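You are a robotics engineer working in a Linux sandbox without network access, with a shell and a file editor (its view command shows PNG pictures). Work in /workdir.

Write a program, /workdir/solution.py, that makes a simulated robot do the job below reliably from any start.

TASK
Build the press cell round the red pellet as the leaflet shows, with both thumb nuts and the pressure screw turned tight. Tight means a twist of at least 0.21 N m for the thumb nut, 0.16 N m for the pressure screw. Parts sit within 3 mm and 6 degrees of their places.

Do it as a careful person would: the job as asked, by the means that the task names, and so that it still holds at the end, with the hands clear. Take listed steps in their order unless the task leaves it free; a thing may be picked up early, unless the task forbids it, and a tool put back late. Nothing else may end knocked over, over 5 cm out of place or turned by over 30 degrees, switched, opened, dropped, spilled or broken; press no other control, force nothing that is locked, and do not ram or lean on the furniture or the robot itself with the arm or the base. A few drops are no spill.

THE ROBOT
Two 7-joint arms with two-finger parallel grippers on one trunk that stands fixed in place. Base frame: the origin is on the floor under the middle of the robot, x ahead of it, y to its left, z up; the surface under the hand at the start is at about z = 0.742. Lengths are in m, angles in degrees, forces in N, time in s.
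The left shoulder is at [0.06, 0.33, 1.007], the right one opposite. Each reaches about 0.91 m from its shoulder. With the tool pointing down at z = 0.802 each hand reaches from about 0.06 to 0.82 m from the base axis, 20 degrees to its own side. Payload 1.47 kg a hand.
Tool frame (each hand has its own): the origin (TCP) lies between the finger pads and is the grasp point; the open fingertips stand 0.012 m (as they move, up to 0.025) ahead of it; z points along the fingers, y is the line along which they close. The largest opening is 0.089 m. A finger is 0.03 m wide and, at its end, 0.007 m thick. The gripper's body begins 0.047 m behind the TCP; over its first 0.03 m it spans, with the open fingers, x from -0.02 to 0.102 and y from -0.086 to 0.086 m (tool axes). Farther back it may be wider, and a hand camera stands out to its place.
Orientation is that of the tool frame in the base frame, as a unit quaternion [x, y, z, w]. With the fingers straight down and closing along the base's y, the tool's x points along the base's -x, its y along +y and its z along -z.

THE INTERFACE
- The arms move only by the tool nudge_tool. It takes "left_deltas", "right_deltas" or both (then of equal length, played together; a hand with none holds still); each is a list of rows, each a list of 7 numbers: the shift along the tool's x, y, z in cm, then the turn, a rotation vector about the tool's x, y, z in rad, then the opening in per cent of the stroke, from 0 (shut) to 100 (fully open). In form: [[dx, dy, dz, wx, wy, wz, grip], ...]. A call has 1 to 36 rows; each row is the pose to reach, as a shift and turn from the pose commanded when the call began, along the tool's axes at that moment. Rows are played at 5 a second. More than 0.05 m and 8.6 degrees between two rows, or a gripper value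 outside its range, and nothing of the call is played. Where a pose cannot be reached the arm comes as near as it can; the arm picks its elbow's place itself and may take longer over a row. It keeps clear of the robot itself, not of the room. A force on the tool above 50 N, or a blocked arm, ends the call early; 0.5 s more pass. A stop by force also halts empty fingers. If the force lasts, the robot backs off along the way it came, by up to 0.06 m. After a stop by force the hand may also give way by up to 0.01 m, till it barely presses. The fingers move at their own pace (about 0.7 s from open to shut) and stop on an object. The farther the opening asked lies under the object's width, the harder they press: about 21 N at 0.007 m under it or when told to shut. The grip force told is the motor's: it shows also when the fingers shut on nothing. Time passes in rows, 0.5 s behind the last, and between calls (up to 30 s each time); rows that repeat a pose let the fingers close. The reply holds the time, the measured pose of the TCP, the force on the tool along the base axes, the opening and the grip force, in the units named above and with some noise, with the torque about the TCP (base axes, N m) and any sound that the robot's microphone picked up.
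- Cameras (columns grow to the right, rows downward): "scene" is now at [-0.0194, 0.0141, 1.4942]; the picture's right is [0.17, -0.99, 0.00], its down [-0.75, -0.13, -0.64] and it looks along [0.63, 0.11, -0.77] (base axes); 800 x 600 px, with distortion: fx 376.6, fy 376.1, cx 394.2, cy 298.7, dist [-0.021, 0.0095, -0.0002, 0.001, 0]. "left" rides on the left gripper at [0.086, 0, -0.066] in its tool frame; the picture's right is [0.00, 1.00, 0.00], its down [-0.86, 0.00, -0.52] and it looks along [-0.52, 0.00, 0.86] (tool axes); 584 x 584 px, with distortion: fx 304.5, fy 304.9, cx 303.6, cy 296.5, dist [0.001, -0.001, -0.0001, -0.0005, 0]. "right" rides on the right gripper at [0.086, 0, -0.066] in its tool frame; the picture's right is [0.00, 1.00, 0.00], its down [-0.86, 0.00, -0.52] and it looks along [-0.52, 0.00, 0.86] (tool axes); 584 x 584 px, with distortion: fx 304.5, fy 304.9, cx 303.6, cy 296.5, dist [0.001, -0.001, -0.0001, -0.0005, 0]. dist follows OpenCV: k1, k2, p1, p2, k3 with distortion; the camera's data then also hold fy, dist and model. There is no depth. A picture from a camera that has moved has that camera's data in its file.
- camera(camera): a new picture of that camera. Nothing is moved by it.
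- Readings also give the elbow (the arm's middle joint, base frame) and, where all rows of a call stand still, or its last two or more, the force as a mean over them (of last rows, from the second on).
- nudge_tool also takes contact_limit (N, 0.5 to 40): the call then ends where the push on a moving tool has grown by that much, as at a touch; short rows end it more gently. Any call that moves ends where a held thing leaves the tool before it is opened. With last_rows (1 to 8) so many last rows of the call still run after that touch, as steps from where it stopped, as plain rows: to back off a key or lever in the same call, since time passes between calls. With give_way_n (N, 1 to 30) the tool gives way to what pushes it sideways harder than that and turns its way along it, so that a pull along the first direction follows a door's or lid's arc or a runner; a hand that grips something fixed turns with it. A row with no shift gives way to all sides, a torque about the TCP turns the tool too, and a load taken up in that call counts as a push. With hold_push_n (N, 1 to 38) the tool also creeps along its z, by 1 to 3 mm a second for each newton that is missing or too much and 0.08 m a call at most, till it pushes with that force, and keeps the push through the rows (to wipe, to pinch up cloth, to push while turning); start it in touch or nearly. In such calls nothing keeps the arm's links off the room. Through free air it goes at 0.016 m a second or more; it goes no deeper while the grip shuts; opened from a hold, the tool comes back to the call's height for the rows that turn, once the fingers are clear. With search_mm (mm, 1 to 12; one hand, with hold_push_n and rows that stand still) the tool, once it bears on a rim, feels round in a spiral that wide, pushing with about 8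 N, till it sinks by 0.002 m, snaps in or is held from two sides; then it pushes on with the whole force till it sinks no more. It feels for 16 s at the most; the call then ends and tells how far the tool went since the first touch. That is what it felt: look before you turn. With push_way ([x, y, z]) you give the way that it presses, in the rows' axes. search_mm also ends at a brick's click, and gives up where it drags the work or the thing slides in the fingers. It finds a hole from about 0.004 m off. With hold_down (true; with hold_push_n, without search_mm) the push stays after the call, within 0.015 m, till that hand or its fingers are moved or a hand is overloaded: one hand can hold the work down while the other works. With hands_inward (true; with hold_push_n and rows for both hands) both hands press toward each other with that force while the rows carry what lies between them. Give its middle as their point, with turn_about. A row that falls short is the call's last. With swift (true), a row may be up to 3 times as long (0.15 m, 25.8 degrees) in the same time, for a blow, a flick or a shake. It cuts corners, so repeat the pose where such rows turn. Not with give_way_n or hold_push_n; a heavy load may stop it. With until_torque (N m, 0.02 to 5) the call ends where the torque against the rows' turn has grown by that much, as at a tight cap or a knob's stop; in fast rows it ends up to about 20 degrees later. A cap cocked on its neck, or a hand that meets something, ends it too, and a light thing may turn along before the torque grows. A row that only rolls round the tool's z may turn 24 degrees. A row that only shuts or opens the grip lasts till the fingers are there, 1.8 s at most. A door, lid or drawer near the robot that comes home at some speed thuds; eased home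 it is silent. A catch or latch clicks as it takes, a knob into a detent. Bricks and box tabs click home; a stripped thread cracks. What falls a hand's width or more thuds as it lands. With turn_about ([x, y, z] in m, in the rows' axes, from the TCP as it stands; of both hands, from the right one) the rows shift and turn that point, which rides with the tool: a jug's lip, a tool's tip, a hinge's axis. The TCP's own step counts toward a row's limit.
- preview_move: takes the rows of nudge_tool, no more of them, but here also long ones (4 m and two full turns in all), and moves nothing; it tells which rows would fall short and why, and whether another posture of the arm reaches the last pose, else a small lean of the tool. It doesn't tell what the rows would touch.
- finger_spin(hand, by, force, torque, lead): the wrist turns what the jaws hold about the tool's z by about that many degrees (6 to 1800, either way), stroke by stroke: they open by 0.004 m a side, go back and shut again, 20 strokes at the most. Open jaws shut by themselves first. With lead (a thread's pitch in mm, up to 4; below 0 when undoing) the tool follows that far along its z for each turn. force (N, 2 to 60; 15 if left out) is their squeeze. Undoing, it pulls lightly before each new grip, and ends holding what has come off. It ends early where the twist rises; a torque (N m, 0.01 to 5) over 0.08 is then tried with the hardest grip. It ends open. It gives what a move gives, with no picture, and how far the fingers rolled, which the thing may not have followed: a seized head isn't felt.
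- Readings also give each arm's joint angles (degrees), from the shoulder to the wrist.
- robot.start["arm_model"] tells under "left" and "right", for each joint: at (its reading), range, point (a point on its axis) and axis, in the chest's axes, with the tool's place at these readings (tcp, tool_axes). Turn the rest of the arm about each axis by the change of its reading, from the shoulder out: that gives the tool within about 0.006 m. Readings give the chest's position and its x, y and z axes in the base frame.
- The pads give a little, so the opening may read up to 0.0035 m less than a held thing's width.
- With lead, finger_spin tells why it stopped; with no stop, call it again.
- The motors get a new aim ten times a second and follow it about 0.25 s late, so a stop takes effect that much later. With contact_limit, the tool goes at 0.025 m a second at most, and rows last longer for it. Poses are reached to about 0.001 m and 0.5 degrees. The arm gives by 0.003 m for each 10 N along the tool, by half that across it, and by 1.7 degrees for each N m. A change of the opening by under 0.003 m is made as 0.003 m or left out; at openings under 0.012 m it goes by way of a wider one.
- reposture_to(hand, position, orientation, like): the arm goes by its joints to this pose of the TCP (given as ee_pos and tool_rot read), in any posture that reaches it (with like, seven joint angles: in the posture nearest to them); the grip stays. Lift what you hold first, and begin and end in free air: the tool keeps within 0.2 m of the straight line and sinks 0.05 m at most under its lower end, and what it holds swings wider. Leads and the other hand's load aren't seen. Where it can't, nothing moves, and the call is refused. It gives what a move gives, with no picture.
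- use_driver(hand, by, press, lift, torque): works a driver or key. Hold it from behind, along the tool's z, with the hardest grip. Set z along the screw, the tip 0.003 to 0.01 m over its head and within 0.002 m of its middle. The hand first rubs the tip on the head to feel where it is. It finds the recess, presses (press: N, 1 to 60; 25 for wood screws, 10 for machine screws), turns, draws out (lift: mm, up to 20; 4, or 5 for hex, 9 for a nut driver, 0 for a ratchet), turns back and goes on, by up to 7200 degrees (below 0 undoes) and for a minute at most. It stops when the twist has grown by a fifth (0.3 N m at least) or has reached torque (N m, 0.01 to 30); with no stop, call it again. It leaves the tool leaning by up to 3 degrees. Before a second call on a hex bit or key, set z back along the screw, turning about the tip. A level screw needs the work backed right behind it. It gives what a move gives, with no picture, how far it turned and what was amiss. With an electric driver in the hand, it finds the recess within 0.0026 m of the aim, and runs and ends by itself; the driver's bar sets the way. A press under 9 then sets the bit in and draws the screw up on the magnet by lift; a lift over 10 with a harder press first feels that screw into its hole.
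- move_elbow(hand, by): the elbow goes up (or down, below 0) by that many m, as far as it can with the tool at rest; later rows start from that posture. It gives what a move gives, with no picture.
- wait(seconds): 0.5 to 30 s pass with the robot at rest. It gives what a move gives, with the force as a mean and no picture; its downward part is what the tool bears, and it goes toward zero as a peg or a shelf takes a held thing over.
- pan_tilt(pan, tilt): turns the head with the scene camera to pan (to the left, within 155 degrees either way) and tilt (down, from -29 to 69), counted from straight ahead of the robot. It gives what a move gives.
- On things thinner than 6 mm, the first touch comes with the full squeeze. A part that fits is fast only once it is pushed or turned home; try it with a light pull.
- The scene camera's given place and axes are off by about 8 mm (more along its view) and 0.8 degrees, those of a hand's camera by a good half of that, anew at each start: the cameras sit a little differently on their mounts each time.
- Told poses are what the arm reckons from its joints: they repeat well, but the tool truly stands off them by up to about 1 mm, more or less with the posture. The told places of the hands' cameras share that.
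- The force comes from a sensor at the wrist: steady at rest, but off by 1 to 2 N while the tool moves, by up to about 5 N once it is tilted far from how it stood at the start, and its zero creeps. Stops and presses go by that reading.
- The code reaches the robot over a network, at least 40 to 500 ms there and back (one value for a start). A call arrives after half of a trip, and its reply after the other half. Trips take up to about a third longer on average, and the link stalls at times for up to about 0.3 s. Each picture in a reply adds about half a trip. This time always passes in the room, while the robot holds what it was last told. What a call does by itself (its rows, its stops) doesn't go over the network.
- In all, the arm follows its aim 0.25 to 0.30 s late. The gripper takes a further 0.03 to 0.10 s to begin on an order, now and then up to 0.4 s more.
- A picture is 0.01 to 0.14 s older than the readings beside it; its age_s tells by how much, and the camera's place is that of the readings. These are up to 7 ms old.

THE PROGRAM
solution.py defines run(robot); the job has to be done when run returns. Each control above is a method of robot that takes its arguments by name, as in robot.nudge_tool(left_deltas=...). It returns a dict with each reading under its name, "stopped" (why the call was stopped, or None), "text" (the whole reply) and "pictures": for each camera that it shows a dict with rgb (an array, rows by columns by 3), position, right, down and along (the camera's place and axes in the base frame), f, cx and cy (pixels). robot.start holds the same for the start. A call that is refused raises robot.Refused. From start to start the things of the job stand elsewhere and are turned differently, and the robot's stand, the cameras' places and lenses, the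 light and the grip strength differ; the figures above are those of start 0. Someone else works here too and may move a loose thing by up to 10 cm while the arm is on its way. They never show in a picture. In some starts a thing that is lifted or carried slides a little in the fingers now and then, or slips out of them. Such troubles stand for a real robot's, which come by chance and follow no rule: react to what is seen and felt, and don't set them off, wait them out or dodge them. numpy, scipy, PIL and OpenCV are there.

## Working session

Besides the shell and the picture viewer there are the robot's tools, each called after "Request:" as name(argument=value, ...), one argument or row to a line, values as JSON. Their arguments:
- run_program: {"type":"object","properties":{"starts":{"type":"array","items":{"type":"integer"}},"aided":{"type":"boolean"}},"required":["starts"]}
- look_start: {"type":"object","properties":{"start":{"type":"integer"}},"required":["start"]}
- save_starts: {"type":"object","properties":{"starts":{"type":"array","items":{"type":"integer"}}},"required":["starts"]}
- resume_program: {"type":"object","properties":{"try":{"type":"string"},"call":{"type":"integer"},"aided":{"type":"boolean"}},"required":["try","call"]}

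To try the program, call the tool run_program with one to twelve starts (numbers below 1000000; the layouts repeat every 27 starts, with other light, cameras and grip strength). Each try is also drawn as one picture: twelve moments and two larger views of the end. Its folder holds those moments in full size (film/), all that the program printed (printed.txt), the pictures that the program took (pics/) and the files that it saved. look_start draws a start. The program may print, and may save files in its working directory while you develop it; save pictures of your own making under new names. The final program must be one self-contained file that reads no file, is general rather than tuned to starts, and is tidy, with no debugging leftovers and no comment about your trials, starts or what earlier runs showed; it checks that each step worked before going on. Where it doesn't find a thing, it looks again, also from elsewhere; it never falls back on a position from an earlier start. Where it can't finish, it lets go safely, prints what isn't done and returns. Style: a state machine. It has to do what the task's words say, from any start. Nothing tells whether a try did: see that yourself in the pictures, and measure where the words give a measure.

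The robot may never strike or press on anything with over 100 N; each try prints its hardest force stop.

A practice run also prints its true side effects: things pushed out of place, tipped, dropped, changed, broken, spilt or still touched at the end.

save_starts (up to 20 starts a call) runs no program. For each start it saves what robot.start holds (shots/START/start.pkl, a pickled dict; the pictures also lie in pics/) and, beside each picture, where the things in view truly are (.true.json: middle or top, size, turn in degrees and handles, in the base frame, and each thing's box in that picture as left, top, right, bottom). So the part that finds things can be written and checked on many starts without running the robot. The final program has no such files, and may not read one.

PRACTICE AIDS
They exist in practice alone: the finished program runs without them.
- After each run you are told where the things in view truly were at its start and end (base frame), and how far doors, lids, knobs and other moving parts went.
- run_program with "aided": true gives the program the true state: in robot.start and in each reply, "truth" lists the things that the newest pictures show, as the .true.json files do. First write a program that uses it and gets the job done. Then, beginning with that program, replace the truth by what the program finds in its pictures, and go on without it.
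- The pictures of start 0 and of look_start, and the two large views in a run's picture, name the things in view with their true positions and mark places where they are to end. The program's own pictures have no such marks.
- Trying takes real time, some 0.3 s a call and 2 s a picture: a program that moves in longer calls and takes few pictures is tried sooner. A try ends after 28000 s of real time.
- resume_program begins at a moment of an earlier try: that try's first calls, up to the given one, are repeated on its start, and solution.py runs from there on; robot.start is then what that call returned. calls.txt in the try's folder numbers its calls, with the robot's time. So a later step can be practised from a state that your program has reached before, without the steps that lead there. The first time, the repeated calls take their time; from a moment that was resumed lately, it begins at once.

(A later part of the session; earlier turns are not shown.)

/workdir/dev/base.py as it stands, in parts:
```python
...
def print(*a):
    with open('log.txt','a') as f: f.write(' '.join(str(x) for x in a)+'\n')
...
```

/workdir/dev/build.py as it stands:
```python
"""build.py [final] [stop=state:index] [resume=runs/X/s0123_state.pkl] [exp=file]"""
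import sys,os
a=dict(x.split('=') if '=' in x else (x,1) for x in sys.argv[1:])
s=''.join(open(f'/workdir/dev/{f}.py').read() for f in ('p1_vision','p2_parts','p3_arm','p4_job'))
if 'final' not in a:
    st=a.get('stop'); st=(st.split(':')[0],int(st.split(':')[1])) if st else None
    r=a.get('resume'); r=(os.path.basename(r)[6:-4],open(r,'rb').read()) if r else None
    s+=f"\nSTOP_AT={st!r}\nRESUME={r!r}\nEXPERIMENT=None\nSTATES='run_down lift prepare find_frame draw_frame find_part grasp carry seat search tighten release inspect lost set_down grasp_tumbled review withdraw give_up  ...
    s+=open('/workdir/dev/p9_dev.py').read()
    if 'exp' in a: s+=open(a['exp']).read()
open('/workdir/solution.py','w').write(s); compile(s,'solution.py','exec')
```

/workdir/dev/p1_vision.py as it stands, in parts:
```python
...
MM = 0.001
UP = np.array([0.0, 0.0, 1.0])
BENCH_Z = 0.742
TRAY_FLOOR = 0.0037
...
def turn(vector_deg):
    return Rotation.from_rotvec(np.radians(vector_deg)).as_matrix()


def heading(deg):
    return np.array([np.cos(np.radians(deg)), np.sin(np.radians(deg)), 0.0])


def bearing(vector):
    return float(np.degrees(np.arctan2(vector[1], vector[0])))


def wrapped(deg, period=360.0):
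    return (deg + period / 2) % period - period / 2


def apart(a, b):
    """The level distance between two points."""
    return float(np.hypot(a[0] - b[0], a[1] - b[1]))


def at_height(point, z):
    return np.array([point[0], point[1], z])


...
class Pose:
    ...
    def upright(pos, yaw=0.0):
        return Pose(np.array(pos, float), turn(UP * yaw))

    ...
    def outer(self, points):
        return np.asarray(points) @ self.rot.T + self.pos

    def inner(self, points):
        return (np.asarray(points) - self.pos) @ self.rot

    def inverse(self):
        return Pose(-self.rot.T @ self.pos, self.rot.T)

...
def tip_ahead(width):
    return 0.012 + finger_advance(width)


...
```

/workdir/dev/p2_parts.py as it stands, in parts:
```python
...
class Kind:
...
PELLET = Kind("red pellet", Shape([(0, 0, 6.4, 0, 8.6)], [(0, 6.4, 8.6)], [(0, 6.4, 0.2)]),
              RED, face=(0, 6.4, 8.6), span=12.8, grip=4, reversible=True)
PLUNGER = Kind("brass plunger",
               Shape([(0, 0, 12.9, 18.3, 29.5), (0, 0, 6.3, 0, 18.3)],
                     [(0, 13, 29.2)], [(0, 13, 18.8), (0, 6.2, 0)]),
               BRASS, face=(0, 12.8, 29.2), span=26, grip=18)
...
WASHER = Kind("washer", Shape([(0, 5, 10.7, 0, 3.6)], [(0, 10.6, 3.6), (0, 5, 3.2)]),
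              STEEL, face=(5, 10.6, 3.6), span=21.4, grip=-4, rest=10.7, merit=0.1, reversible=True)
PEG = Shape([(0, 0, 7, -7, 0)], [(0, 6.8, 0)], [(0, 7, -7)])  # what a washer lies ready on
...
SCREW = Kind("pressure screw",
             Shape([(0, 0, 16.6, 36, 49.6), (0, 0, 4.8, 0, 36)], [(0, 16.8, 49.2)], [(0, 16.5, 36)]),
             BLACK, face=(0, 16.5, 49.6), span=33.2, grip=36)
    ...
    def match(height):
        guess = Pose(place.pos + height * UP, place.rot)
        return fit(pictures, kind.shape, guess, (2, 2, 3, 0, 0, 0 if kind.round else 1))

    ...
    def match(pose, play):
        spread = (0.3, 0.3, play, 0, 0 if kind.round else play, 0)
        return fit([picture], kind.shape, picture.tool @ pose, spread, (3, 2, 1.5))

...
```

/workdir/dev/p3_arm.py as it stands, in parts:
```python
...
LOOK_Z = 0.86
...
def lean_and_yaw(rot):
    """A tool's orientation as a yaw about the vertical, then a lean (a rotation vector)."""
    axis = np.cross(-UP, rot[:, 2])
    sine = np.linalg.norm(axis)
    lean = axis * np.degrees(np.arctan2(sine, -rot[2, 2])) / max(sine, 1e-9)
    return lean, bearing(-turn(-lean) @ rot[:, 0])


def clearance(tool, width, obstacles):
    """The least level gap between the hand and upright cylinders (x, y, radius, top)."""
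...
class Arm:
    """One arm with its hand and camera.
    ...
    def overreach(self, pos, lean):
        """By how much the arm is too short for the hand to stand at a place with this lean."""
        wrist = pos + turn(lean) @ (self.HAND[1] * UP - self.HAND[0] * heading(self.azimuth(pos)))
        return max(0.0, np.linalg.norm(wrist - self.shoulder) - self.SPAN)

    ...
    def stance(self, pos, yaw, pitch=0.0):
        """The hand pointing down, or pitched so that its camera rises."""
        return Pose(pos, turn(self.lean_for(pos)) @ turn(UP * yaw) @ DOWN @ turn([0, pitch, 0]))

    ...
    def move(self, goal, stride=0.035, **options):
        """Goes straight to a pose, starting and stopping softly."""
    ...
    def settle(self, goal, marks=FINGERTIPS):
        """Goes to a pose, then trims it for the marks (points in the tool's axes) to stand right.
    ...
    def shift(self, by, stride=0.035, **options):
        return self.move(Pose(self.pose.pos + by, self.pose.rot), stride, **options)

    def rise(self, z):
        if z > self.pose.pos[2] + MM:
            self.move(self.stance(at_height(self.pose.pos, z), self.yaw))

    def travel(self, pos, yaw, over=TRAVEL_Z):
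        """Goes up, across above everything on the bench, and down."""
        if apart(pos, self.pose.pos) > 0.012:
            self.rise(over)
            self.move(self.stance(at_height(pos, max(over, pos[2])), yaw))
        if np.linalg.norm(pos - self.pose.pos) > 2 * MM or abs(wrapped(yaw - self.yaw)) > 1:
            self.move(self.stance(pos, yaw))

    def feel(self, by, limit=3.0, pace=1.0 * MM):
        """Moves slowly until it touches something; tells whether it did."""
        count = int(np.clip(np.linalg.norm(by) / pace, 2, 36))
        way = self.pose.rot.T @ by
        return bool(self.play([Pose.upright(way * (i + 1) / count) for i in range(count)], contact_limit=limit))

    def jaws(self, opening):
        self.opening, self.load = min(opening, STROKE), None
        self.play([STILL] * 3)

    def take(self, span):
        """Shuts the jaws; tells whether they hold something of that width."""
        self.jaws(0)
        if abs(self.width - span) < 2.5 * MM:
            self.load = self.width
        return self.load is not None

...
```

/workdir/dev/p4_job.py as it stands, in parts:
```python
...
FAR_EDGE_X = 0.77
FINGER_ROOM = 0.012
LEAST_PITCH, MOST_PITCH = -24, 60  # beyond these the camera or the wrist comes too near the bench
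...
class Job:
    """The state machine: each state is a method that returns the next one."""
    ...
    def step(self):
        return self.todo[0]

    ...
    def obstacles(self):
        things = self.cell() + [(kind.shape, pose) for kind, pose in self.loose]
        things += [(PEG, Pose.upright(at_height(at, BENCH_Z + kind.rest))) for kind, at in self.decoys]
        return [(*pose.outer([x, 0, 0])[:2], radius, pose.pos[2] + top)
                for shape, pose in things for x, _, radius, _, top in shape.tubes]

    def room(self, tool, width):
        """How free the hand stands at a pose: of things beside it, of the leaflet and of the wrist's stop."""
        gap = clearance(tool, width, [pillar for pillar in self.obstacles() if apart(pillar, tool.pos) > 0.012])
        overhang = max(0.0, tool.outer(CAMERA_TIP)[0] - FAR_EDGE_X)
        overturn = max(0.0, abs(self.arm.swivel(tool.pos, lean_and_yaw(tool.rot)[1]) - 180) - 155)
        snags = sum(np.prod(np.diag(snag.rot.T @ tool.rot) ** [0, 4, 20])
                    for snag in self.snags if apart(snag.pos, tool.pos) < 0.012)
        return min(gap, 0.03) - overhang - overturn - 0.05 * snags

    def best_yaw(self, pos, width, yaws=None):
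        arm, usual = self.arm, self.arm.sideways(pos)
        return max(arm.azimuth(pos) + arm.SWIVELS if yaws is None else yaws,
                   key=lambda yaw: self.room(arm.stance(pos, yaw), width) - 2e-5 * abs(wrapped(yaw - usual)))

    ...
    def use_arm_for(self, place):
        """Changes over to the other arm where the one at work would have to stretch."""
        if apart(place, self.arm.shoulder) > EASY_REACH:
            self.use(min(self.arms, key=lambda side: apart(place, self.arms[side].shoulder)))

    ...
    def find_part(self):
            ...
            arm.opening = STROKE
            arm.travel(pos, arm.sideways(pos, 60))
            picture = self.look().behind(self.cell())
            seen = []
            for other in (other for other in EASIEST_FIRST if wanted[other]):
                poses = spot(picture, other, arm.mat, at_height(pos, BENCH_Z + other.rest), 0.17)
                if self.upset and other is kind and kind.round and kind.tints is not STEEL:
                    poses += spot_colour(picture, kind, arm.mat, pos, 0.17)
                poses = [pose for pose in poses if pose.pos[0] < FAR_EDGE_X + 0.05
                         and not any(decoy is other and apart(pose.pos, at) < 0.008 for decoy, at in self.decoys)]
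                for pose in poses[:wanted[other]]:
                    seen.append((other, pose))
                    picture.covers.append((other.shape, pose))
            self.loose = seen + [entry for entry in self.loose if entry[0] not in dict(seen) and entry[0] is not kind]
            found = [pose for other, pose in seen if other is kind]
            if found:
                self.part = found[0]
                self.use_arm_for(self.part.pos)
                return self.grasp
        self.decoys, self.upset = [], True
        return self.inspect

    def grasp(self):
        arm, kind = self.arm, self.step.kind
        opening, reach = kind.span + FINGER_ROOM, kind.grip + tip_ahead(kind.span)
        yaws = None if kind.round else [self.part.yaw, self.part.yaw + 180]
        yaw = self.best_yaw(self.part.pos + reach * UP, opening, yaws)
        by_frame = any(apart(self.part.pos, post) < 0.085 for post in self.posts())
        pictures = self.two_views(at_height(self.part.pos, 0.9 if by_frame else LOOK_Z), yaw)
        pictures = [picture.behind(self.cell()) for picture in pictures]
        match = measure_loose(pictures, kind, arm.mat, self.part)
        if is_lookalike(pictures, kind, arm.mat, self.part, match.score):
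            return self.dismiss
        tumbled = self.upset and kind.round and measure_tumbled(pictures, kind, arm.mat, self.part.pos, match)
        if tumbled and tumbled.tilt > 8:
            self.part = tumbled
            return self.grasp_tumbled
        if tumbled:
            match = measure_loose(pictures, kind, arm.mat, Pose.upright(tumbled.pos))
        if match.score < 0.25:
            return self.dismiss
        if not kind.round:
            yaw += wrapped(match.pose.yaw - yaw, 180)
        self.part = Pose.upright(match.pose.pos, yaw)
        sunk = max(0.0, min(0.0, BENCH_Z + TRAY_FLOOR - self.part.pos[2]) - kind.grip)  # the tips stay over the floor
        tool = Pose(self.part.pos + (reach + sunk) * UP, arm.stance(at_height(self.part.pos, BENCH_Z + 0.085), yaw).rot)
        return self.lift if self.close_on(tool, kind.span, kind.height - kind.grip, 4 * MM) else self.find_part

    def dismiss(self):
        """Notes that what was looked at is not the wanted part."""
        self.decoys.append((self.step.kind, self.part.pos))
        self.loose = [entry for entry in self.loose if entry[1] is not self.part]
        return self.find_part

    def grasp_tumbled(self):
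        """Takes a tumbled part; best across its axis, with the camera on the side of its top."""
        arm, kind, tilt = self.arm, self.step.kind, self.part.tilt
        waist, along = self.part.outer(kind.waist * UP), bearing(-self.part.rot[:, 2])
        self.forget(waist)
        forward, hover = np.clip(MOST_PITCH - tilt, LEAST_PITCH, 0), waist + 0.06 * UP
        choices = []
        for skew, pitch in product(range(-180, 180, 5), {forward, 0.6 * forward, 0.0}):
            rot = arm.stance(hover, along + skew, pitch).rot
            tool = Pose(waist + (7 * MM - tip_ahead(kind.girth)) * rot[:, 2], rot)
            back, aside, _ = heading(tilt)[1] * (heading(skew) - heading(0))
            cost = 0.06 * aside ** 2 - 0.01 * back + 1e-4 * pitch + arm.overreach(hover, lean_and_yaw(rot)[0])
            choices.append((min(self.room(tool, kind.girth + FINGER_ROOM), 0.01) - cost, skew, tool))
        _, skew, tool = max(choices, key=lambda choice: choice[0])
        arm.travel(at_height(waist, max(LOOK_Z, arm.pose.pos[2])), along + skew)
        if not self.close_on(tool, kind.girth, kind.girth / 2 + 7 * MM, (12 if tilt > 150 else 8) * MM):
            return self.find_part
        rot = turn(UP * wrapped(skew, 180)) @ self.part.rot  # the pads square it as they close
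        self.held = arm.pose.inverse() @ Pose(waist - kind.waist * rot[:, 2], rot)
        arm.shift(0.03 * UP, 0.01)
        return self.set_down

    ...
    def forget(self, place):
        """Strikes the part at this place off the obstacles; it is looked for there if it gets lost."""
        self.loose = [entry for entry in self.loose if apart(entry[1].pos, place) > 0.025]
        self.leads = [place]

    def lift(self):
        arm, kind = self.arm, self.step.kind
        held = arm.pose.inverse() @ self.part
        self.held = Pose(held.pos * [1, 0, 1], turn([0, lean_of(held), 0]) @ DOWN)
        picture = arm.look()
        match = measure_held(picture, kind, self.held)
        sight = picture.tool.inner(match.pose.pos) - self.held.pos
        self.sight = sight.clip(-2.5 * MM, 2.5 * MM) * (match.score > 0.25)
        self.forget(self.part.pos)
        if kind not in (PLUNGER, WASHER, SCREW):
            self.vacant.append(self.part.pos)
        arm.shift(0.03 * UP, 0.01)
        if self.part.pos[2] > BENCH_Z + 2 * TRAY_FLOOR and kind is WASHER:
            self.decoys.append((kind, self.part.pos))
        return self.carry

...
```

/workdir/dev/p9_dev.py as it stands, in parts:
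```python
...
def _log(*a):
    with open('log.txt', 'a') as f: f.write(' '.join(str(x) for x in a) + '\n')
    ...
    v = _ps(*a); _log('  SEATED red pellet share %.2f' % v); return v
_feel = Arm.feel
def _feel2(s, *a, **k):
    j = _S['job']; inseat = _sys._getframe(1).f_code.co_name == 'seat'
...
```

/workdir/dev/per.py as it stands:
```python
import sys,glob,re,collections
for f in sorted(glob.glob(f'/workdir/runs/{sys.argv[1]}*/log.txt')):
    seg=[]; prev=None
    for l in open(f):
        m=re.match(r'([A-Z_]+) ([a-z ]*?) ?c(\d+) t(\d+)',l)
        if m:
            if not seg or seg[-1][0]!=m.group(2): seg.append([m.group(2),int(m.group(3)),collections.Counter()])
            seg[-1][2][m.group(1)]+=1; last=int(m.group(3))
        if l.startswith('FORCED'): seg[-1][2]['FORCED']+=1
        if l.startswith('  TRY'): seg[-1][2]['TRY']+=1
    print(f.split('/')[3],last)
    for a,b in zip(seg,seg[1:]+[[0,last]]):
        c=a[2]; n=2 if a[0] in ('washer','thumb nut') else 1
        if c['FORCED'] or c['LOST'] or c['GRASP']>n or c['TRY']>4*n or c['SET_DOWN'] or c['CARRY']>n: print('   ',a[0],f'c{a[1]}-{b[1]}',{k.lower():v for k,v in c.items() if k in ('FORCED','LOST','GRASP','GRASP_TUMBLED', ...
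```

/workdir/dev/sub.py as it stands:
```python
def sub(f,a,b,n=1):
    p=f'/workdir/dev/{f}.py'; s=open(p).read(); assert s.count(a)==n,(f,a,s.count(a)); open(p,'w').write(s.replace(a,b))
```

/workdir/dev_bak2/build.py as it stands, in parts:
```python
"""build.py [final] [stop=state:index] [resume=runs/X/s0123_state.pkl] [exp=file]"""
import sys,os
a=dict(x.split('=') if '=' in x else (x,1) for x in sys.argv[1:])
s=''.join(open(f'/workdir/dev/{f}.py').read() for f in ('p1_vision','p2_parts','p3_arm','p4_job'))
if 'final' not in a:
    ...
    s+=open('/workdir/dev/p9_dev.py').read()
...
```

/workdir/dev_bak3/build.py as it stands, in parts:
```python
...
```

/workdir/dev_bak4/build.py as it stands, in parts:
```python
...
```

```bash
cd /workdir && grep -v "FIT other" runs/033_start57/log.txt | sed -n '/^FORCED drop pressure/,$p' | grep -E "TUMBLED pressure screw \[" | cut -c25-150 | head -12; grep -v "FIT other" runs/033_start57/log.txt | sed -n '/^FORCED drop pressure/,$p' | awk '/^GRASP_TUMBLED/{n++} n==3' | sed '/^FIND_PART/q' | cut -c1-170
```

```text
 [154, 155] [ 653.8 -222.1  755.2] tilt 77 toward -76 score 91 true ([654.0, -220.0, 759.0], 90)
 [157, 158] [592.9 -55.5 756.8] tilt 68 toward 24 score 262 true ([593.0, -55.0, 758.0], 70)
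 [160, 161] [594.9 -53.7 756.3] tilt 69 toward 27 score 264 true ([595.0, -53.0, 758.0], 70)
 [163, 164] [590.4 -55.5 756.5] tilt 69 toward 26 score 251 true ([590.0, -55.0, 758.0], 70)
 [166, 167] [590.8 -54.9 755.8] tilt 68 toward 28 score 257 true ([591.0, -55.0, 758.0], 70)
 [169, 170] [591.2 -56.1 756.8] tilt 69 toward 26 score 253 true ([591.0, -56.0, 758.0], 70)
 [172, 173] [591.6 -54.1 756.3] tilt 68 toward 28 score 264 true ([592.0, -54.0, 758.0], 70)
 [175, 176] [591.7 -55.7 757.1] tilt 69 toward 26 score 254 true ([592.0, -56.0, 758.0], 70)
 [178, 179] [596.2 -51.7 755.6] tilt 69 toward 30 score 248 true ([596.0, -51.0, 758.0], 70)
 [181, 182] [591.8 -54.9 756.4] tilt 68 toward 27 score 255 true ([592.0, -55.0, 758.0], 70)
 [184, 185] [590.8 -54.  756.8] tilt 69 toward 27 score 254 true ([591.0, -54.0, 758.0], 70)
 [187, 188] [590.2 -55.9 756.8] tilt 69 toward 27 score 243 true ([590.0, -56.0, 758.0], 70)
GRASP_TUMBLED pressure screw c707 t1749
    c708 t1761 r 10  [612.  -45.3 860.8] yaw-153.5 [-0.   0.1] F [-0.2, -0.9, 0.1] Mz -0.01 w 88.8 0.0 j [42, 37, -20, 85, 14, 60, -7] 
    c709 t1764 r 2 {'contact_limit': 10} [610.7 -46.  812.7] yaw-153.4 [ 0. -0.] F [-0.1, -0.8, 0.2] Mz 0.0 w 45.2 0.0 j  
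    c710 t1765 r 1  [610.5 -44.8 811.6] yaw-153.4 [ 0. -0.] F [-0.2, -0.5, -0.3] Mz 0.01 w 45.2 0.2 j  
    c711 t1766 r 2  [612.3 -46.6 812.8] yaw-153.4 [-0.1 -0. ] F [0.1, -0.5, -0.3] Mz 0.0 w 45.2 0.0 j  
    c712 t1768 r 2  [610.7 -45.4 813. ] yaw-153.4 [-0.1 -0. ] F [-0.4, -0.6, -0.5] Mz -0.01 w 45.2 0.1 j  
    c713 t1773 r 21 {'contact_limit': 3.0} [610.6 -44.4 781. ] yaw-153.4 [-0.   0.1] F [-0.3, -0.5, -0.2] Mz 0.0 w 45.2 0.0 j [42, 43, -19, 88, 17, 51, -9] 
    c714 t1774 r 1  [611.3 -46.8 781.2] yaw-153.4 [ 0. -0.] F [-0.2, -0.4, -0.3] Mz 0.0 w 45.2 0.0 j  
    c715 t1775 r 2  [611.  -45.6 781.1] yaw-153.4 [-0.1 -0. ] F [-0.4, -0.3, -0.1] Mz 0.0 w 45.2 0.1 j  
    c716 t1777 r 3  [610.9 -45.6 781. ] yaw-153.0 [ 0.1 -0.4] F [-0.1, -0.6, 0.1] Mz 0.01 w 32.8 27.8 j  
    c717 t1778 r 4  [611.5 -45.3 812.1] yaw-153.0 [ 0.1 -0.4] F [-0.3, -0.6, -0.7] Mz -0.01 w 32.8 28.0 j  
SET_DOWN pressure screw c717 t1778
    c718 t1780 r 5  [611.9 -45.8 933.8] yaw-152.9 [-0.   0.1] F [0.0, -0.6, -0.8] Mz 0.0 w 32.8 27.9 j  
    c719 t1782 r 2  [572.7 -64.5 936.2] yaw-152.9 [-0.   0.1] F [0.0, -0.4, 0.1] Mz 0.01 w 32.8 27.7 j  
    c720 t1786 r 11  [571.7 -64.9 935.2] yaw-152.6 [ 27.7 -53.1] F [1.3, 0.4, -0.1] Mz 0.02 w 32.8 27.6 j [-7, 17, 39, 143, 14, -38, -18] 
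    c721 t1788 r 5  [572.8 -65.2 812.8] yaw-152.6 [ 27.7 -53.1] F [0.9, 0.9, 0.1] Mz -0.03 w 32.8 28.1 j  
    c722 t1790 r 2  [570.5 -65.8 812.5] yaw-152.6 [ 27.7 -53.1] F [0.9, 0.7, -0.2] Mz -0.01 w 32.8 27.7 j  
    c723 t1791 r 2  [571.6 -64.4 813.7] yaw-153.3 [ 27.1 -53.4] F [0.9, 0.5, -0.5] Mz 0.01 w 32.8 27.1 j  
    c724 t1796 r 36 {'contact_limit': 3.0} [571.9 -64.7 797.9] yaw-153.1 [ 27.3 -53.5] F [1.2, 0.5, 0.8] Mz 0.03 w 32.8 27.1 j [1, 46, 31, 136, 9, -59, -25] stopped in ro
    c725 t1797 r 3  [571.8 -64.7 797.8] yaw-153.1 [ 27.3 -53.5] F [1.0, 0.5, 0.3] Mz 0.02 w 44.8 0.1 j  
    c726 t1799 r 6  [571.1 -64.3 857.6] yaw-153.1 [ 27.3 -53.5] F [0.9, 0.7, 0.3] Mz -0.01 w 44.8 0.0 j  
    c727 t1801 r 3  [571.2 -64.4 934.5] yaw-153.0 [ 26.9 -53.6] F [1.1, 0.7, 0.3] Mz 0.0 w 44.8 0.1 j  
    c728 t1804 r 11  [571.4 -64.  934.8] yaw-153.0 [ 0.1 -0.1] F [-0.2, 0.0, 0.1] Mz 0.0 w 44.8 0.1 j [61, 27, -41, 93, 19, 66, -12] 
FIND_PART pressure screw c728 t1804
```

```bash
cd /workdir/dev && python3 - <<'E'
from sub import sub
J='p4_job'
sub(J,'''        self.decoys = []  # (kind, place) of what only looks like a part
''','''        self.pegs = []  # places that washers were taken from
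        self.decoys = []  # (kind, place) of what only looks like a part
''')
sub(J,'''        things += [(PEG, Pose.upright(at_height(at, BENCH_Z + kind.rest))) for kind, at in self.decoys]
''','''        things += [(PEG, Pose.upright(at)) for at in self.pegs]
''')
sub(J,'''        snags = sum(np.prod(np.diag(snag.rot.T @ tool.rot) ** [0, 4, 20])
                    for snag in self.snags if apart(snag.pos, tool.pos) < 0.012)
''','''        snags = sum(np.prod(np.diag(snag.rot.T @ tool.rot) ** [0, 4, 20]) for snag in self.snags_near(tool.pos))
''')
E
grep -n "snags\|decoys" p4_job.py
```

```text
70:        self.decoys = []  # (kind, place) of what only looks like a part
72:        self.snags = []  # poses of the tool at which it failed to take the wanted part
129:        snags = sum(np.prod(np.diag(snag.rot.T @ tool.rot) ** [0, 4, 20]) for snag in self.snags_near(tool.pos))
130:        return min(gap, 0.03) - overhang - overturn - 0.05 * snags
255:                         and not any(decoy is other and apart(pose.pos, at) < 0.008 for decoy, at in self.decoys)]
265:        self.decoys, self.upset = [], True
296:        self.decoys.append((self.step.kind, self.part.pos))
326:        opening = span + FINGER_ROOM / (2 if any(apart(snag.pos, tool.pos) < 0.012 for snag in self.snags) else 1)
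334:        self.snags.append(tool)
357:            self.decoys.append((kind, self.part.pos))
561:        self.leads, self.snags = [], []
```

```bash
cd /workdir/dev && python3 - <<'E'
from sub import sub
J='p4_job'
sub(J,'''    def room(self, tool, width):
        """How free the hand stands at a pose: of things beside it, of the leaflet and of the wrist's stop."""
        gap = clearance(tool, width, [pillar for pillar in self.obstacles() if apart(pillar, tool.pos) > 0.012])
''','''    def snags_at(self, place):
        return [snag for snag in self.snags if apart(snag.pos, place) < 0.012]

    def room(self, tool, width, place):
        """How free the hand stands over a place: of things beside it, of the leaflet and of the wrist's stop."""
        gap = clearance(tool, width, [pillar for pillar in self.obstacles() if apart(pillar, place) > 0.008])
''')
sub(J,"for snag in self.snags_near(tool.pos))","for snag in self.snags_at(place))")
sub(J,"self.room(arm.stance(pos, yaw), width) - 2e-5","self.room(arm.stance(pos, yaw), width, pos) - 2e-5")
sub(J,'''                poses = [pose for pose in poses if pose.pos[0] < FAR_EDGE_X + 0.05
                         and not any(decoy is other and apart(pose.pos, at) < 0.008 for decoy, at in self.decoys)]
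''','''                ignored = [at for decoy, at in self.decoys if decoy is other] + ([] if self.upset else self.pegs)
                poses = [pose for pose in poses if pose.pos[0] < FAR_EDGE_X + 0.05
                         and all(apart(pose.pos, at) > 0.008 for at in ignored)]
''')
sub(J,'''            self.loose = seen + [entry for entry in self.loose if entry[0] not in dict(seen) and entry[0] is not kind]
            found = [pose for other, pose in seen if other is kind]
            if found:
                self.part = found[0]
                self.use_arm_for(self.part.pos)
''','''            self.loose = seen + [entry for entry in self.loose if entry[0] not in dict(seen) and entry[0] is not kind]
            if kind in dict(seen):
                _, self.part = self.loose.pop([other for other, _ in seen].index(kind))
                self.use_arm_for(self.part.pos)
''')
sub(J,'''            self.part = tumbled
            return self.grasp_tumbled
''','''            self.part = tumbled
            return self.rescue
''')
sub(J,'''        return self.lift if self.close_on(tool, kind.span, kind.height - kind.grip, 4 * MM) else self.find_part
''','''        if kind.round and self.room(tool, opening, self.part.pos) < 0:
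            return self.rescue
        return self.lift if self.close_on(tool, kind.span, kind.height - kind.grip, 4 * MM) else self.miss
''')
sub(J,'''    def dismiss(self):
        """Notes that what was looked at is not the wanted part."""
        self.decoys.append((self.step.kind, self.part.pos))
        self.loose = [entry for entry in self.loose if entry[1] is not self.part]
        return self.find_part
''','''    def miss(self):
        """Gets clear after a grasp has failed; every third time, other things that look right get their turn."""
        self.arm.shift(0.035 * UP)
        self.arm.rise(LOOK_Z)
        return self.find_part if len(self.snags) % 3 else self.dismiss

    def dismiss(self):
        """Notes that what was looked at is not the wanted part."""
        self.decoys.append((self.step.kind, self.part.pos))
        return self.find_part
''')
s=open('p4_job.py').read()
a=s.index("    def grasp_tumbled(self):"); b=s.index("    def lift(self):")
s=s[:a]+'''    def rescue(self):
        """Takes a part that has tumbled or is hemmed in; best across its axis, the camera on the side of its top."""
        arm, kind, tilt = self.arm, self.step.kind, self.part.tilt
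        waist, along = self.part.outer(kind.waist * UP), bearing(-self.part.rot[:, 2])
        forward, hover = np.clip(MOST_PITCH - tilt, LEAST_PITCH, 0), waist + 0.06 * UP
        choices = []
        for skew, pitch, slide in product(range(-180, 180, 5), {forward, 0.6 * forward, 0.0}, (0, -8 * MM, 8 * MM)):
            rot = arm.stance(hover, along + skew, pitch).rot
            tool = Pose(waist + rot @ [slide, 0, 7 * MM - tip_ahead(kind.girth)], rot)
            back, aside, _ = heading(tilt)[1] * (heading(skew) - heading(0))
            stays_leaning = tilt + pitch > MOST_PITCH + 6.5
            cost = (0.06 * aside ** 2 - 0.01 * back + 1e-4 * pitch + 0.009 * stays_leaning + 0.35 * abs(slide)
                    + arm.overreach(hover, lean_and_yaw(rot)[0]))
            choices.append((min(self.room(tool, kind.girth + FINGER_ROOM, waist), 0.01) - cost, skew, tool))
        _, skew, tool = max(choices, key=lambda choice: choice[0])
        arm.travel(at_height(waist, max(LOOK_Z, arm.pose.pos[2])), along + skew)
        if not self.close_on(tool, kind.girth, kind.girth / 2 + 7 * MM, (12 if tilt > 150 else 8) * MM):
            return self.miss
        rot = turn(UP * wrapped(skew, 180)) @ self.part.rot  # the pads square it as they close
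        self.held = arm.pose.inverse() @ Pose(waist - kind.waist * rot[:, 2], rot)
        arm.shift(0.03 * UP, 0.01)
        return self.set_down

    def close_on(self, tool, span, depth, slack):
        """Lowers the open jaws round a part that reaches so deep between them; tells whether they then hold it."""
        arm, above = self.arm, (depth + 8 * MM) * UP
        hover = Pose(tool.pos + above, tool.rot)
        opening = span + FINGER_ROOM / (2 if self.snags_at(tool.pos) else 1)
        arm.opening, self.leads = opening, [tool.pos]
        if not arm.move(hover, contact_limit=10) and arm.settle(hover):
            if not arm.feel(-above, pace=1.5 * MM):
                arm.settle(tool)
            if arm.pose.pos[2] < tool.pos[2] + slack and arm.take(span):
                return True
            arm.jaws(opening)
        self.snags.append(tool)
        return False

'''+s[b:]
open('p4_job.py','w').write(s)
sub(J,'''        self.forget(self.part.pos)
        if kind not in (PLUNGER, WASHER, SCREW):
            self.vacant.append(self.part.pos)
        arm.shift(0.03 * UP, 0.01)
        if self.part.pos[2] > BENCH_Z + 2 * TRAY_FLOOR and kind is WASHER:
            self.decoys.append((kind, self.part.pos))
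''','''        if kind not in (PLUNGER, WASHER, SCREW):
            self.vacant.append(self.part.pos)
        arm.shift(0.03 * UP, 0.01)
''')
sub(J,'''        arm.opening, self.leads = opening, [tool.pos]
''','''        arm.opening, self.leads = opening, [tool.pos]
''')
sub(J,'''        self.part = Pose.upright(match.pose.pos, yaw)
''','''        self.part = Pose.upright(match.pose.pos, yaw)
        if kind is WASHER and abs(self.part.pos[2] - BENCH_Z - kind.rest) < MM:
            self.pegs.append(self.part.pos)
''')
E
grep -n "pegs\|forget\|grasp_tumbled" p4_job.py p9_dev.py build.py per.py
```

```text
p4_job.py:69:        self.pegs = []  # places that washers were taken from
p4_job.py:120:        things += [(PEG, Pose.upright(at)) for at in self.pegs]
p4_job.py:257:                ignored = [at for decoy, at in self.decoys if decoy is other] + ([] if self.upset else self.pegs)
p4_job.py:294:            self.pegs.append(self.part.pos)
build.py:8:    s+=f"\nSTOP_AT={st!r}\nRESUME={r!r}\nEXPERIMENT=None\nSTATES='run_down lift prepare find_frame draw_frame find_part grasp carry seat search tighten release inspect lost set_down grasp_tumbled review withdraw give_up centre regrip dismiss'.split()\n"
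```

```bash
cd /workdir/dev && python3 - <<'E'
from sub import sub
J='p4_job'
sub(J,'''        if kind is WASHER and abs(self.part.pos[2] - BENCH_Z - kind.rest) < MM:
            self.pegs.append(self.part.pos)
''','')
sub(J,'''            self.vacant.append(self.part.pos)
        arm.shift''','''            self.vacant.append(self.part.pos)
        if kind is WASHER and abs(self.part.pos[2] - BENCH_Z - kind.rest) < MM:
            self.pegs.append(self.part.pos)
        arm.shift''')
sub('p9_dev','''_feel = Arm.feel
''','''_co = Job.close_on
def _co2(s, tool, span, *a):
    _log('  ROOM', s.step.kind.name, '%.1f' % (1000 * s.room(tool, span + FINGER_ROOM, s.part.outer(s.step.kind.waist * UP))), 'slide %.1f' % (1000 * tool.inner(s.part.outer(s.step.kind.waist * UP))[0]))
    return _co(s, tool, span, *a)
Job.close_on = _co2
_feel = Arm.feel
''')
E
sed -i 's/grasp_tumbled/rescue miss/' build.py; sed -i "s/'GRASP_TUMBLED'/'RESCUE','MISS'/" per.py
cat > e_force4.py <<'E'

_carry = Job.carry
_rng = None; _drops = Counter()
NDROP = {PELLET: 7, WASHER: 2, SCREW: 2}
def carry(s):
    global _rng
    if _rng is None: _rng = np.random.default_rng(int(abs(s.robot.start['left_ee_pos'][0]) * 1e4) + int(abs(s.robot.start['right_ee_pos'][1]) * 1e8))
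    kind, arm = s.step.kind, s.arm
    if _drops[len(s.todo)] < NDROP.get(kind, 0) and arm.pose.pos[2] < 0.86 and s.aim is None:
        _drops[len(s.todo)] += 1; s.visits.clear(); s.snags = []
        h = _rng.uniform(0.0, 0.10); tilt = _rng.uniform(0, 30) if kind is not PELLET else _rng.uniform(20, 60)
        if kind is PELLET: h = 0.03 + 0.3 * h
        arm.shift(h * UP); arm.move(arm.pose @ Pose(np.zeros(3), turn([0, tilt, 0])))
        arm.jaws(kind.span + 0.006); arm.move(arm.stance(at_height(arm.pose.pos, 0.935), arm.yaw))
        _log('FORCED drop', kind.name, round(h * 1000), round(tilt))
        raise Slipped
    return _carry(s)
Job.carry = carry
E
cd ..; awk 'length>120{print FILENAME": "FNR": "length}' dev/p[1-4]_*.py; python3 dev/build.py exp=dev/e_force4.py stop=find_part:5
```

```text
(no output)
```

Request:
run_program(
  starts=[59,60,61,62],
  aided=true,
)

```text
start 59: the program ran to its end; ended at 616 s after 363 calls; force stops 0; side effects: none; picture: runs/034_start59/film.png
truly, at the start (base frame, m): press cell frame middle [0.648, 0.108, 0.809], turned 66.0 degrees; white insulator middle [0.566, 0.349, 0.753], turned -91.0 degrees; steel anvil middle [0.629, 0.41, 0.759], turned -91.0 degrees; beige sleeve middle [0.565, 0.287, 0.763], turned -91.0 degrees; blue jacket middle [0.691, 0.409, 0.758], turned -91.0 degrees; red pellet middle [0.628, 0.348, 0.751], turned -91.0 degrees; brass plunger middle [0.689, 0.285, 0.761], turned -91.0 degrees; black insulator middle [0.567, 0.411, 0.753], turned -91.0 degrees; blue bridge middle [0.702, -0.131, 0.755], turned -91.0 degrees; thick washer middle [0.641, -0.067, 0.755], turned -91.0 degrees; thick washer middle [0.64, -0.129, 0.755], turned -91.0 degrees; thumb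 nut middle [0.583, -0.066, 0.753], turned 89.0 degrees; thumb nut middle [0.582, -0.128, 0.753], turned 89.0 degrees; pressure screw middle [0.638, -0.191, 0.771], turned 89.0 degrees; blue lab t-shirt middle [0.485, -0.671, 0.781], its own corners (two of the hem, then the upper outer ends) [[0.621, -0.715, 0.742], [0.485, -0.689, 0.741], [0.571, -0.594, 0.743], [0.555, -0.75, 0.741]], the middle of its top edge [0.345, -0.662, 0.749], 13% lying open; grey piston tray middle [0.628, 0.348, 0.75], turned -91.0 degrees
truly, at the end (base frame, m): press cell frame middle [0.489, 0.048, 0.809], turned 33.0 degrees; white insulator middle [0.49, 0.047, 0.761], turned -114.0 degrees; beige sleeve middle [0.489, 0.047, 0.792], turned -103.0 degrees; blue jacket middle [0.489, 0.047, 0.791], turned -113.0 degrees; red pellet middle [0.489, 0.047, 0.795], turned -98.0 degrees; brass plunger middle [0.689, 0.285, 0.761], turned -91.0 degrees; black insulator middle [0.567, 0.411, 0.753], turned -91.0 degrees; blue bridge middle [0.702, -0.131, 0.755], turned -91.0 degrees; thick washer middle [0.641, -0.067, 0.755], turned -91.0 degrees; thick washer middle [0.64, -0.129, 0.755], turned -91.0 degrees; thumb nut middle [0.583, -0.066, 0.753], turned 89.0 degrees; thumb nut middle [0.582, -0.128, 0.753], turned 89.0 degrees; pressure screw middle [0.638, -0.191, 0.771], turned 89.0 degrees; white clamp tray middle [0.642, -0.129, 0.753], turned -91.0 degrees; blue lab t-shirt middle [0.485, -0.671, 0.781], its own corners (two of the hem, then the upper outer ends) [[0.621, -0.715, 0.742], [0.485, -0.689, 0.741], [0.571, -0.594, 0.743], [0.555, -0.75, 0.741]], the middle of its top edge [0.345, -0.662, 0.749], 13% lying open; grey piston tray middle [0.628, 0.348, 0.75], turned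 -91.0 degrees

start 60: the program ran to its end; ended at 918 s after 495 calls; force stops 0; side effects: none; picture: runs/034_start60/film.png
truly, at the start (base frame, m): press cell frame middle [0.64, -0.038, 0.809], turned 72.0 degrees; white insulator middle [0.64, 0.201, 0.753], turned -92.0 degrees; steel anvil middle [0.704, 0.261, 0.759], turned -92.0 degrees; beige sleeve middle [0.638, 0.139, 0.763], turned -92.0 degrees; blue jacket middle [0.766, 0.259, 0.758], turned -92.0 degrees; red pellet middle [0.702, 0.199, 0.751], turned -92.0 degrees; brass plunger middle [0.762, 0.135, 0.761], turned -92.0 degrees; black insulator middle [0.642, 0.263, 0.753], turned -92.0 degrees; blue bridge middle [0.755, -0.266, 0.755], turned -84.0 degrees; thick washer middle [0.687, -0.211, 0.755], turned -84.0 degrees; thick washer middle [0.694, -0.272, 0.755], turned -84.0 degrees; thumb nut middle [0.629, -0.217, 0.753], turned 96.0 degrees; thumb nut middle [0.636, -0.279, 0.753], turned 96.0 degrees; pressure screw middle [0.7, -0.334, 0.771], turned 96.0 degrees; white clamp tray middle [0.696, -0.272, 0.753], turned -84.0 degrees; grey piston tray middle [0.702, 0.199, 0.75], turned -92.0 degrees
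truly, at the end (base frame, m): press cell frame middle [0.493, -0.024, 0.809], turned -16.0 degrees; white insulator middle [0.493, -0.023, 0.761], turned -152.0 degrees; beige sleeve middle [0.493, -0.024, 0.792], turned -137.0 degrees; blue jacket middle [0.493, -0.024, 0.791], turned -150.0 degrees; red pellet middle [0.651, 0.113, 0.751], turned 106.0 degrees; brass plunger middle [0.762, 0.135, 0.761], turned -92.0 degrees; black insulator middle [0.642, 0.263, 0.753], turned -92.0 degrees; blue bridge middle [0.755, -0.266, 0.755], turned -84.0 degrees; thick washer middle [0.687, -0.211, 0.755], turned -84.0 degrees; thick washer middle [0.694, -0.272, 0.755], turned -84.0 degrees; thumb nut middle [0.629, -0.217, 0.753], turned 96.0 degrees; thumb nut middle [0.636, -0.279, 0.753], turned 96.0 degrees; pressure screw middle [0.7, -0.334, 0.771], turned 96.0 degrees; towel middle [0.623, 0.533, 0.758], its own corners [[0.586, 0.461, 0.743], [0.549, 0.556, 0.743], [0.598, 0.679, 0.743], [0.759, 0.501, 0.743]], 34% lying open; white clamp tray middle [0.696, -0.272, 0.753], turned -84.0 degrees; grey piston tray middle [0.702, 0.199, 0.75], turned -92.0 degrees
Stopped: no progress in 'find_part'
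Not done: red pellet, brass plunger, black insulator, blue bridge, washer, washer, thumb nut, thumb nut, pressure screw

start 61: the program ran to its end; ended at 1112 s after 575 calls; force stops 0; side effects: none; picture: runs/034_start61/film.png
truly, at the start (base frame, m): press cell frame middle [0.632, 0.047, 0.809], turned -31.0 degrees; white insulator middle [0.583, 0.255, 0.753], turned -90.0 degrees; steel anvil middle [0.645, 0.317, 0.759], turned -90.0 degrees; beige sleeve middle [0.583, 0.193, 0.763], turned -90.0 degrees; blue jacket middle [0.707, 0.317, 0.758], turned -90.0 degrees; red pellet middle [0.645, 0.255, 0.751], turned -90.0 degrees; brass plunger middle [0.707, 0.193, 0.761], turned -90.0 degrees; black insulator middle [0.583, 0.317, 0.753], turned -90.0 degrees; blue bridge middle [0.704, -0.243, 0.755], turned -98.0 degrees; thick washer middle [0.651, -0.173, 0.755], turned -98.0 degrees; thick washer middle [0.642, -0.234, 0.755], turned -98.0 degrees; thumb nut middle [0.593, -0.165, 0.753], turned 82.0 degrees; thumb nut middle [0.585, -0.226, 0.753], turned 82.0 degrees; pressure screw middle [0.634, -0.296, 0.771], turned 82.0 degrees; grey piston tray middle [0.645, 0.255, 0.75], turned -90.0 degrees; white clamp tray middle [0.644, -0.234, 0.753], turned -98.0 degrees
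truly, at the end (base frame, m): press cell frame middle [0.493, 0.027, 0.809], turned 19.0 degrees; white insulator middle [0.494, 0.027, 0.761], turned -118.0 degrees; beige sleeve middle [0.493, 0.027, 0.792], turned -106.0 degrees; blue jacket middle [0.493, 0.027, 0.791], turned -119.0 degrees; red pellet middle [0.618, 0.142, 0.747], turned 126.0 degrees; brass plunger middle [0.708, 0.193, 0.761], turned -90.0 degrees; black insulator middle [0.583, 0.317, 0.753], turned -90.0 degrees; blue bridge middle [0.704, -0.243, 0.755], turned -98.0 degrees; thick washer middle [0.651, -0.173, 0.755], turned -98.0 degrees; thick washer middle [0.642, -0.234, 0.755], turned -98.0 degrees; thumb nut middle [0.593, -0.165, 0.753], turned 82.0 degrees; thumb nut middle [0.585, -0.226, 0.753], turned 82.0 degrees; pressure screw middle [0.634, -0.296, 0.771], turned 82.0 degrees; towel middle [0.575, 0.582, 0.759], its own corners [[0.536, 0.51, 0.743], [0.499, 0.605, 0.743], [0.546, 0.728, 0.743], [0.709, 0.551, 0.743]], 34% lying open; grey piston tray middle [0.646, 0.255, 0.75], turned -90.0 degrees; white clamp tray middle [0.644, -0.234, 0.753], turned -98.0 degrees
Stopped: no progress in 'find_part'
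Not done: red pellet, brass plunger, black insulator, blue bridge, washer, washer, thumb nut, thumb nut, pressure screw

start 62: the program ran to its end; ended at 718 s after 396 calls; force stops 0; side effects: none; picture: runs/034_start62/film.png
truly, at the start (base frame, m): press cell frame middle [0.656, 0.091, 0.809], turned 72.0 degrees; white insulator middle [0.624, 0.317, 0.753], turned -92.0 degrees; steel anvil middle [0.688, 0.377, 0.759], turned -92.0 degrees; beige sleeve middle [0.622, 0.255, 0.763], turned -92.0 degrees; blue jacket middle [0.75, 0.375, 0.758], turned -92.0 degrees; red pellet middle [0.686, 0.315, 0.751], turned -92.0 degrees; brass plunger middle [0.746, 0.251, 0.761], turned -92.0 degrees; black insulator middle [0.626, 0.379, 0.753], turned -92.0 degrees; blue bridge middle [0.754, -0.163, 0.755], turned -91.0 degrees; thick washer middle [0.693, -0.101, 0.755], turned -91.0 degrees; thick washer middle [0.692, -0.163, 0.755], turned -91.0 degrees; thumb nut middle [0.635, -0.1, 0.753], turned 89.0 degrees; thumb nut middle [0.634, -0.162, 0.753], turned 89.0 degrees; pressure screw middle [0.691, -0.225, 0.771], turned 89.0 degrees; white clamp tray middle [0.694, -0.163, 0.753], turned -91.0 degrees; towel middle [0.625, 0.632, 0.759], its own corners [[0.586, 0.56, 0.743], [0.549, 0.655, 0.743], [0.596, 0.778, 0.743], [0.759, 0.601, 0.743]], 34% lying open
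truly, at the end (base frame, m): press cell frame middle [0.493, 0.041, 0.809], turned 27.0 degrees; white insulator middle [0.493, 0.04, 0.761], turned -111.0 degrees; beige sleeve middle [0.493, 0.041, 0.792], turned -108.0 degrees; blue jacket middle [0.493, 0.041, 0.791], turned -117.0 degrees; red pellet middle [0.493, 0.041, 0.811], turned -76.0 degrees; brass plunger middle [0.746, 0.251, 0.761], turned -92.0 degrees; black insulator middle [0.626, 0.379, 0.753], turned -92.0 degrees; blue bridge middle [0.754, -0.163, 0.755], turned -91.0 degrees; thick washer middle [0.693, -0.101, 0.755], turned -91.0 degrees; thick washer middle [0.692, -0.163, 0.755], turned -91.0 degrees; thumb nut middle [0.635, -0.1, 0.753], turned 89.0 degrees; thumb nut middle [0.634, -0.162, 0.753], turned 89.0 degrees; pressure screw middle [0.691, -0.225, 0.771], turned 89.0 degrees; white clamp tray middle [0.694, -0.163, 0.753], turned -91.0 degrees; grey piston tray middle [0.686, 0.315, 0.75], turned -92.0 degrees; blue lab t-shirt middle [0.536, -0.721, 0.781], its own corners (two of the hem, then the upper outer ends) [[0.672, -0.765, 0.742], [0.535, -0.739, 0.741], [0.622, -0.644, 0.743], [0.605, -0.8, 0.741]], the middle of its top edge [0.396, -0.712, 0.749], 13% lying open
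```

```bash
cd /workdir && cat > dev/story.py <<'E'
import sys,re
# story.py run kindword : one line per grasp attempt after the first drop
on=False; out=[]
for l in open(f'/workdir/runs/{sys.argv[1]}/log.txt'):
    w=sys.argv[2]
    if (l.startswith('FORCED') or l.startswith('LOST')) and w in l:
        on=True
        if l.startswith('FORCED'): out.append('\nDROP '+' '.join(l.split()[-2:]))
    if not on: continue
    m=re.match(r'  LOOSE .*%s.* \[(\d+), \d+\] \[(.*?)\].*score ([-0-9.]+) true (.*)'%w,l)
    if m:
        c=[round(float(x)) for x in m.group(2).split()]; t=eval(m.group(4))
        s=f'\n  p{m.group(1)} {c[0]},{c[1]} s{m.group(3)} '+(f'(t{t[1]} d{round(((t[0][0]-c[0])**2+(t[0][1]-c[1])**2)**.5)})' if t else '')
        if not out[-1].startswith(' T') : out.append(s)
    m=re.match(r'  TUMBLED .*%s.*tilt (\d+)'%w,l)
    if m and m.group(1)!='0': out.append(' T'+m.group(1))
    m=re.match(r'  ROOM .*%s\D* ([-0-9.]+) slide (.*)'%w,l)
    if m: out.append(f' room{float(m.group(1)):.0f}'+(f' sl{float(m.group(2)):.0f}' if abs(float(m.group(2)))>2 else ''))
    m=re.match(r'(RESCUE|MISS|DISMISS|SET_DOWN|LIFT|SEAT|INSPECT|GIVE_UP) .*%s'%w,l)
    if m: out.append(' '+m.group(1).lower())
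print(''.join(out))
E
for s in 59 60 61 62; do echo == $s; python3 dev/story.py 034_start$s pellet; done; cat runs/034*/log.txt | grep ROOM | grep -v pellet | sort | awk '{print $2,$3,$4}' | tr '\n' ';'
```

```text
== 59

DROP 50 24
  p55 627,333 s0.82 (t0 d0) room30 lift
DROP 49 41
  p59 627,313 s0.83 (t0 d0) room30 lift
DROP 55 39
  p63 640,271 s0.77 (t180 d0) room22 lift
DROP 59 40
  p67 669,322 s0.81 (t180 d1) room14 lift
DROP 50 44
  p71 660,345 s0.50 (t90 d0) room30 lift
DROP 49 38
  p75 643,295 s0.78 (t0 d0) room19 lift
DROP 33 25
  p79 657,294 s0.77 (t0 d0) room6 lift seat inspect
== 60

DROP 41 25
  p56 651,113 s0.77 (t0 d0) room30 miss
  p59 652,113 s0.73 (t0 d1) room30 miss
  p62 652,114 s0.76 (t0 d1) room12 miss dismiss
  p66 580,469 s-0.19  dismiss
  p72 595,503 s-0.25  dismiss
  p78 683,516 s-0.12  dismiss
  p84 698,514 s-0.20  dismiss
  p90 619,535 s-0.23  dismiss
  p97 596,472 s-0.21  dismiss
  p108 628,530 s0.04  dismiss
  p119 629,578 s-0.20  T69 rescue room30 miss
  p122 665,558 s-0.08  dismiss
  p125 707,604 s-0.15  dismiss
  p131 666,580 s-0.09  dismiss inspect
  p145 665,559 s-0.05  dismiss
  p148 697,518 s-0.06  dismiss
  p151 705,607 s-0.08  dismiss
  p155 584,474 s-0.18  T95 rescue room30 miss
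  p158 601,501 s-0.07  dismiss give_up
== 61

DROP 58 50
  p55 634,186 s0.83 (t0 d0) room30 lift
DROP 41 40
  p59 619,142 s0.82 (t180 d1) room30 miss
  p62 618,142 s0.84 (t180 d0) room30 miss
  p65 619,142 s0.83 (t180 d1) room6 miss dismiss
  p71 538,563 s-0.12 (t180 d429) dismiss
  p77 628,575 s-0.05 (t180 d433) dismiss
  p83 649,563 s-0.24 (t180 d422) dismiss
  p94 558,555 s-0.19 (t180 d417) dismiss
  p105 577,581 s0.03 (t180 d441) dismiss
  p116 618,668 s-0.33 (t180 d526) dismiss
  p127 643,567 s-0.22 (t180 d426) dismiss inspect
  p141 618,142 s0.76 (t180 d0) rescue room-6 miss
  p144 618,142 s0.80 (t180 d0) rescue room-35 miss
  p147 618,142 s0.75 (t180 d0) rescue room-47 miss dismiss
  p153 536,563 s-0.12 (t180 d429) dismiss
  p159 628,577 s-0.08 (t180 d435) dismiss
  p165 649,562 s-0.20 (t180 d421) dismiss
  p176 557,553 s-0.18 (t180 d416) dismiss
  p182 525,517 s-0.19 (t180 d386) dismiss
  p193 577,581 s-0.03 (t180 d441) dismiss give_up
== 62

DROP 38 45
  p58 689,231 s0.81 (t0 d1) room30 lift
DROP 46 23
  p65 616,5 s0.53 (t90 d1) room30 lift
DROP 36 38
  p69 615,-9 s0.50 (t90 d0) room30 miss
  p72 615,-10 s0.57 (t90 d0) room30 lift
DROP 48 33
  p76 551,-30 s0.80 (t0 d0) room30 lift
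DROP 34 54
  p80 546,-85 s0.76 (t180 d0) room30 lift
DROP 30 26
  p84 541,-83 s0.79 (t0 d0) room30 lift
DROP 54 21
  p88 519,-91 s0.50 (t90 d0) room30 lift seat inspect
beige sleeve 30.0;beige sleeve 30.0;beige sleeve 30.0;beige sleeve 30.0;blue jacket 30.0;blue jacket 30.0;blue jacket 30.0;blue jacket 30.0;steel anvil 21.1;steel anvil 21.3;steel anvil 27.6;steel anvil 28.2;white insulator 23.6;white insulator 23.7;white insulator 23.7;white insulator 24.2;
```

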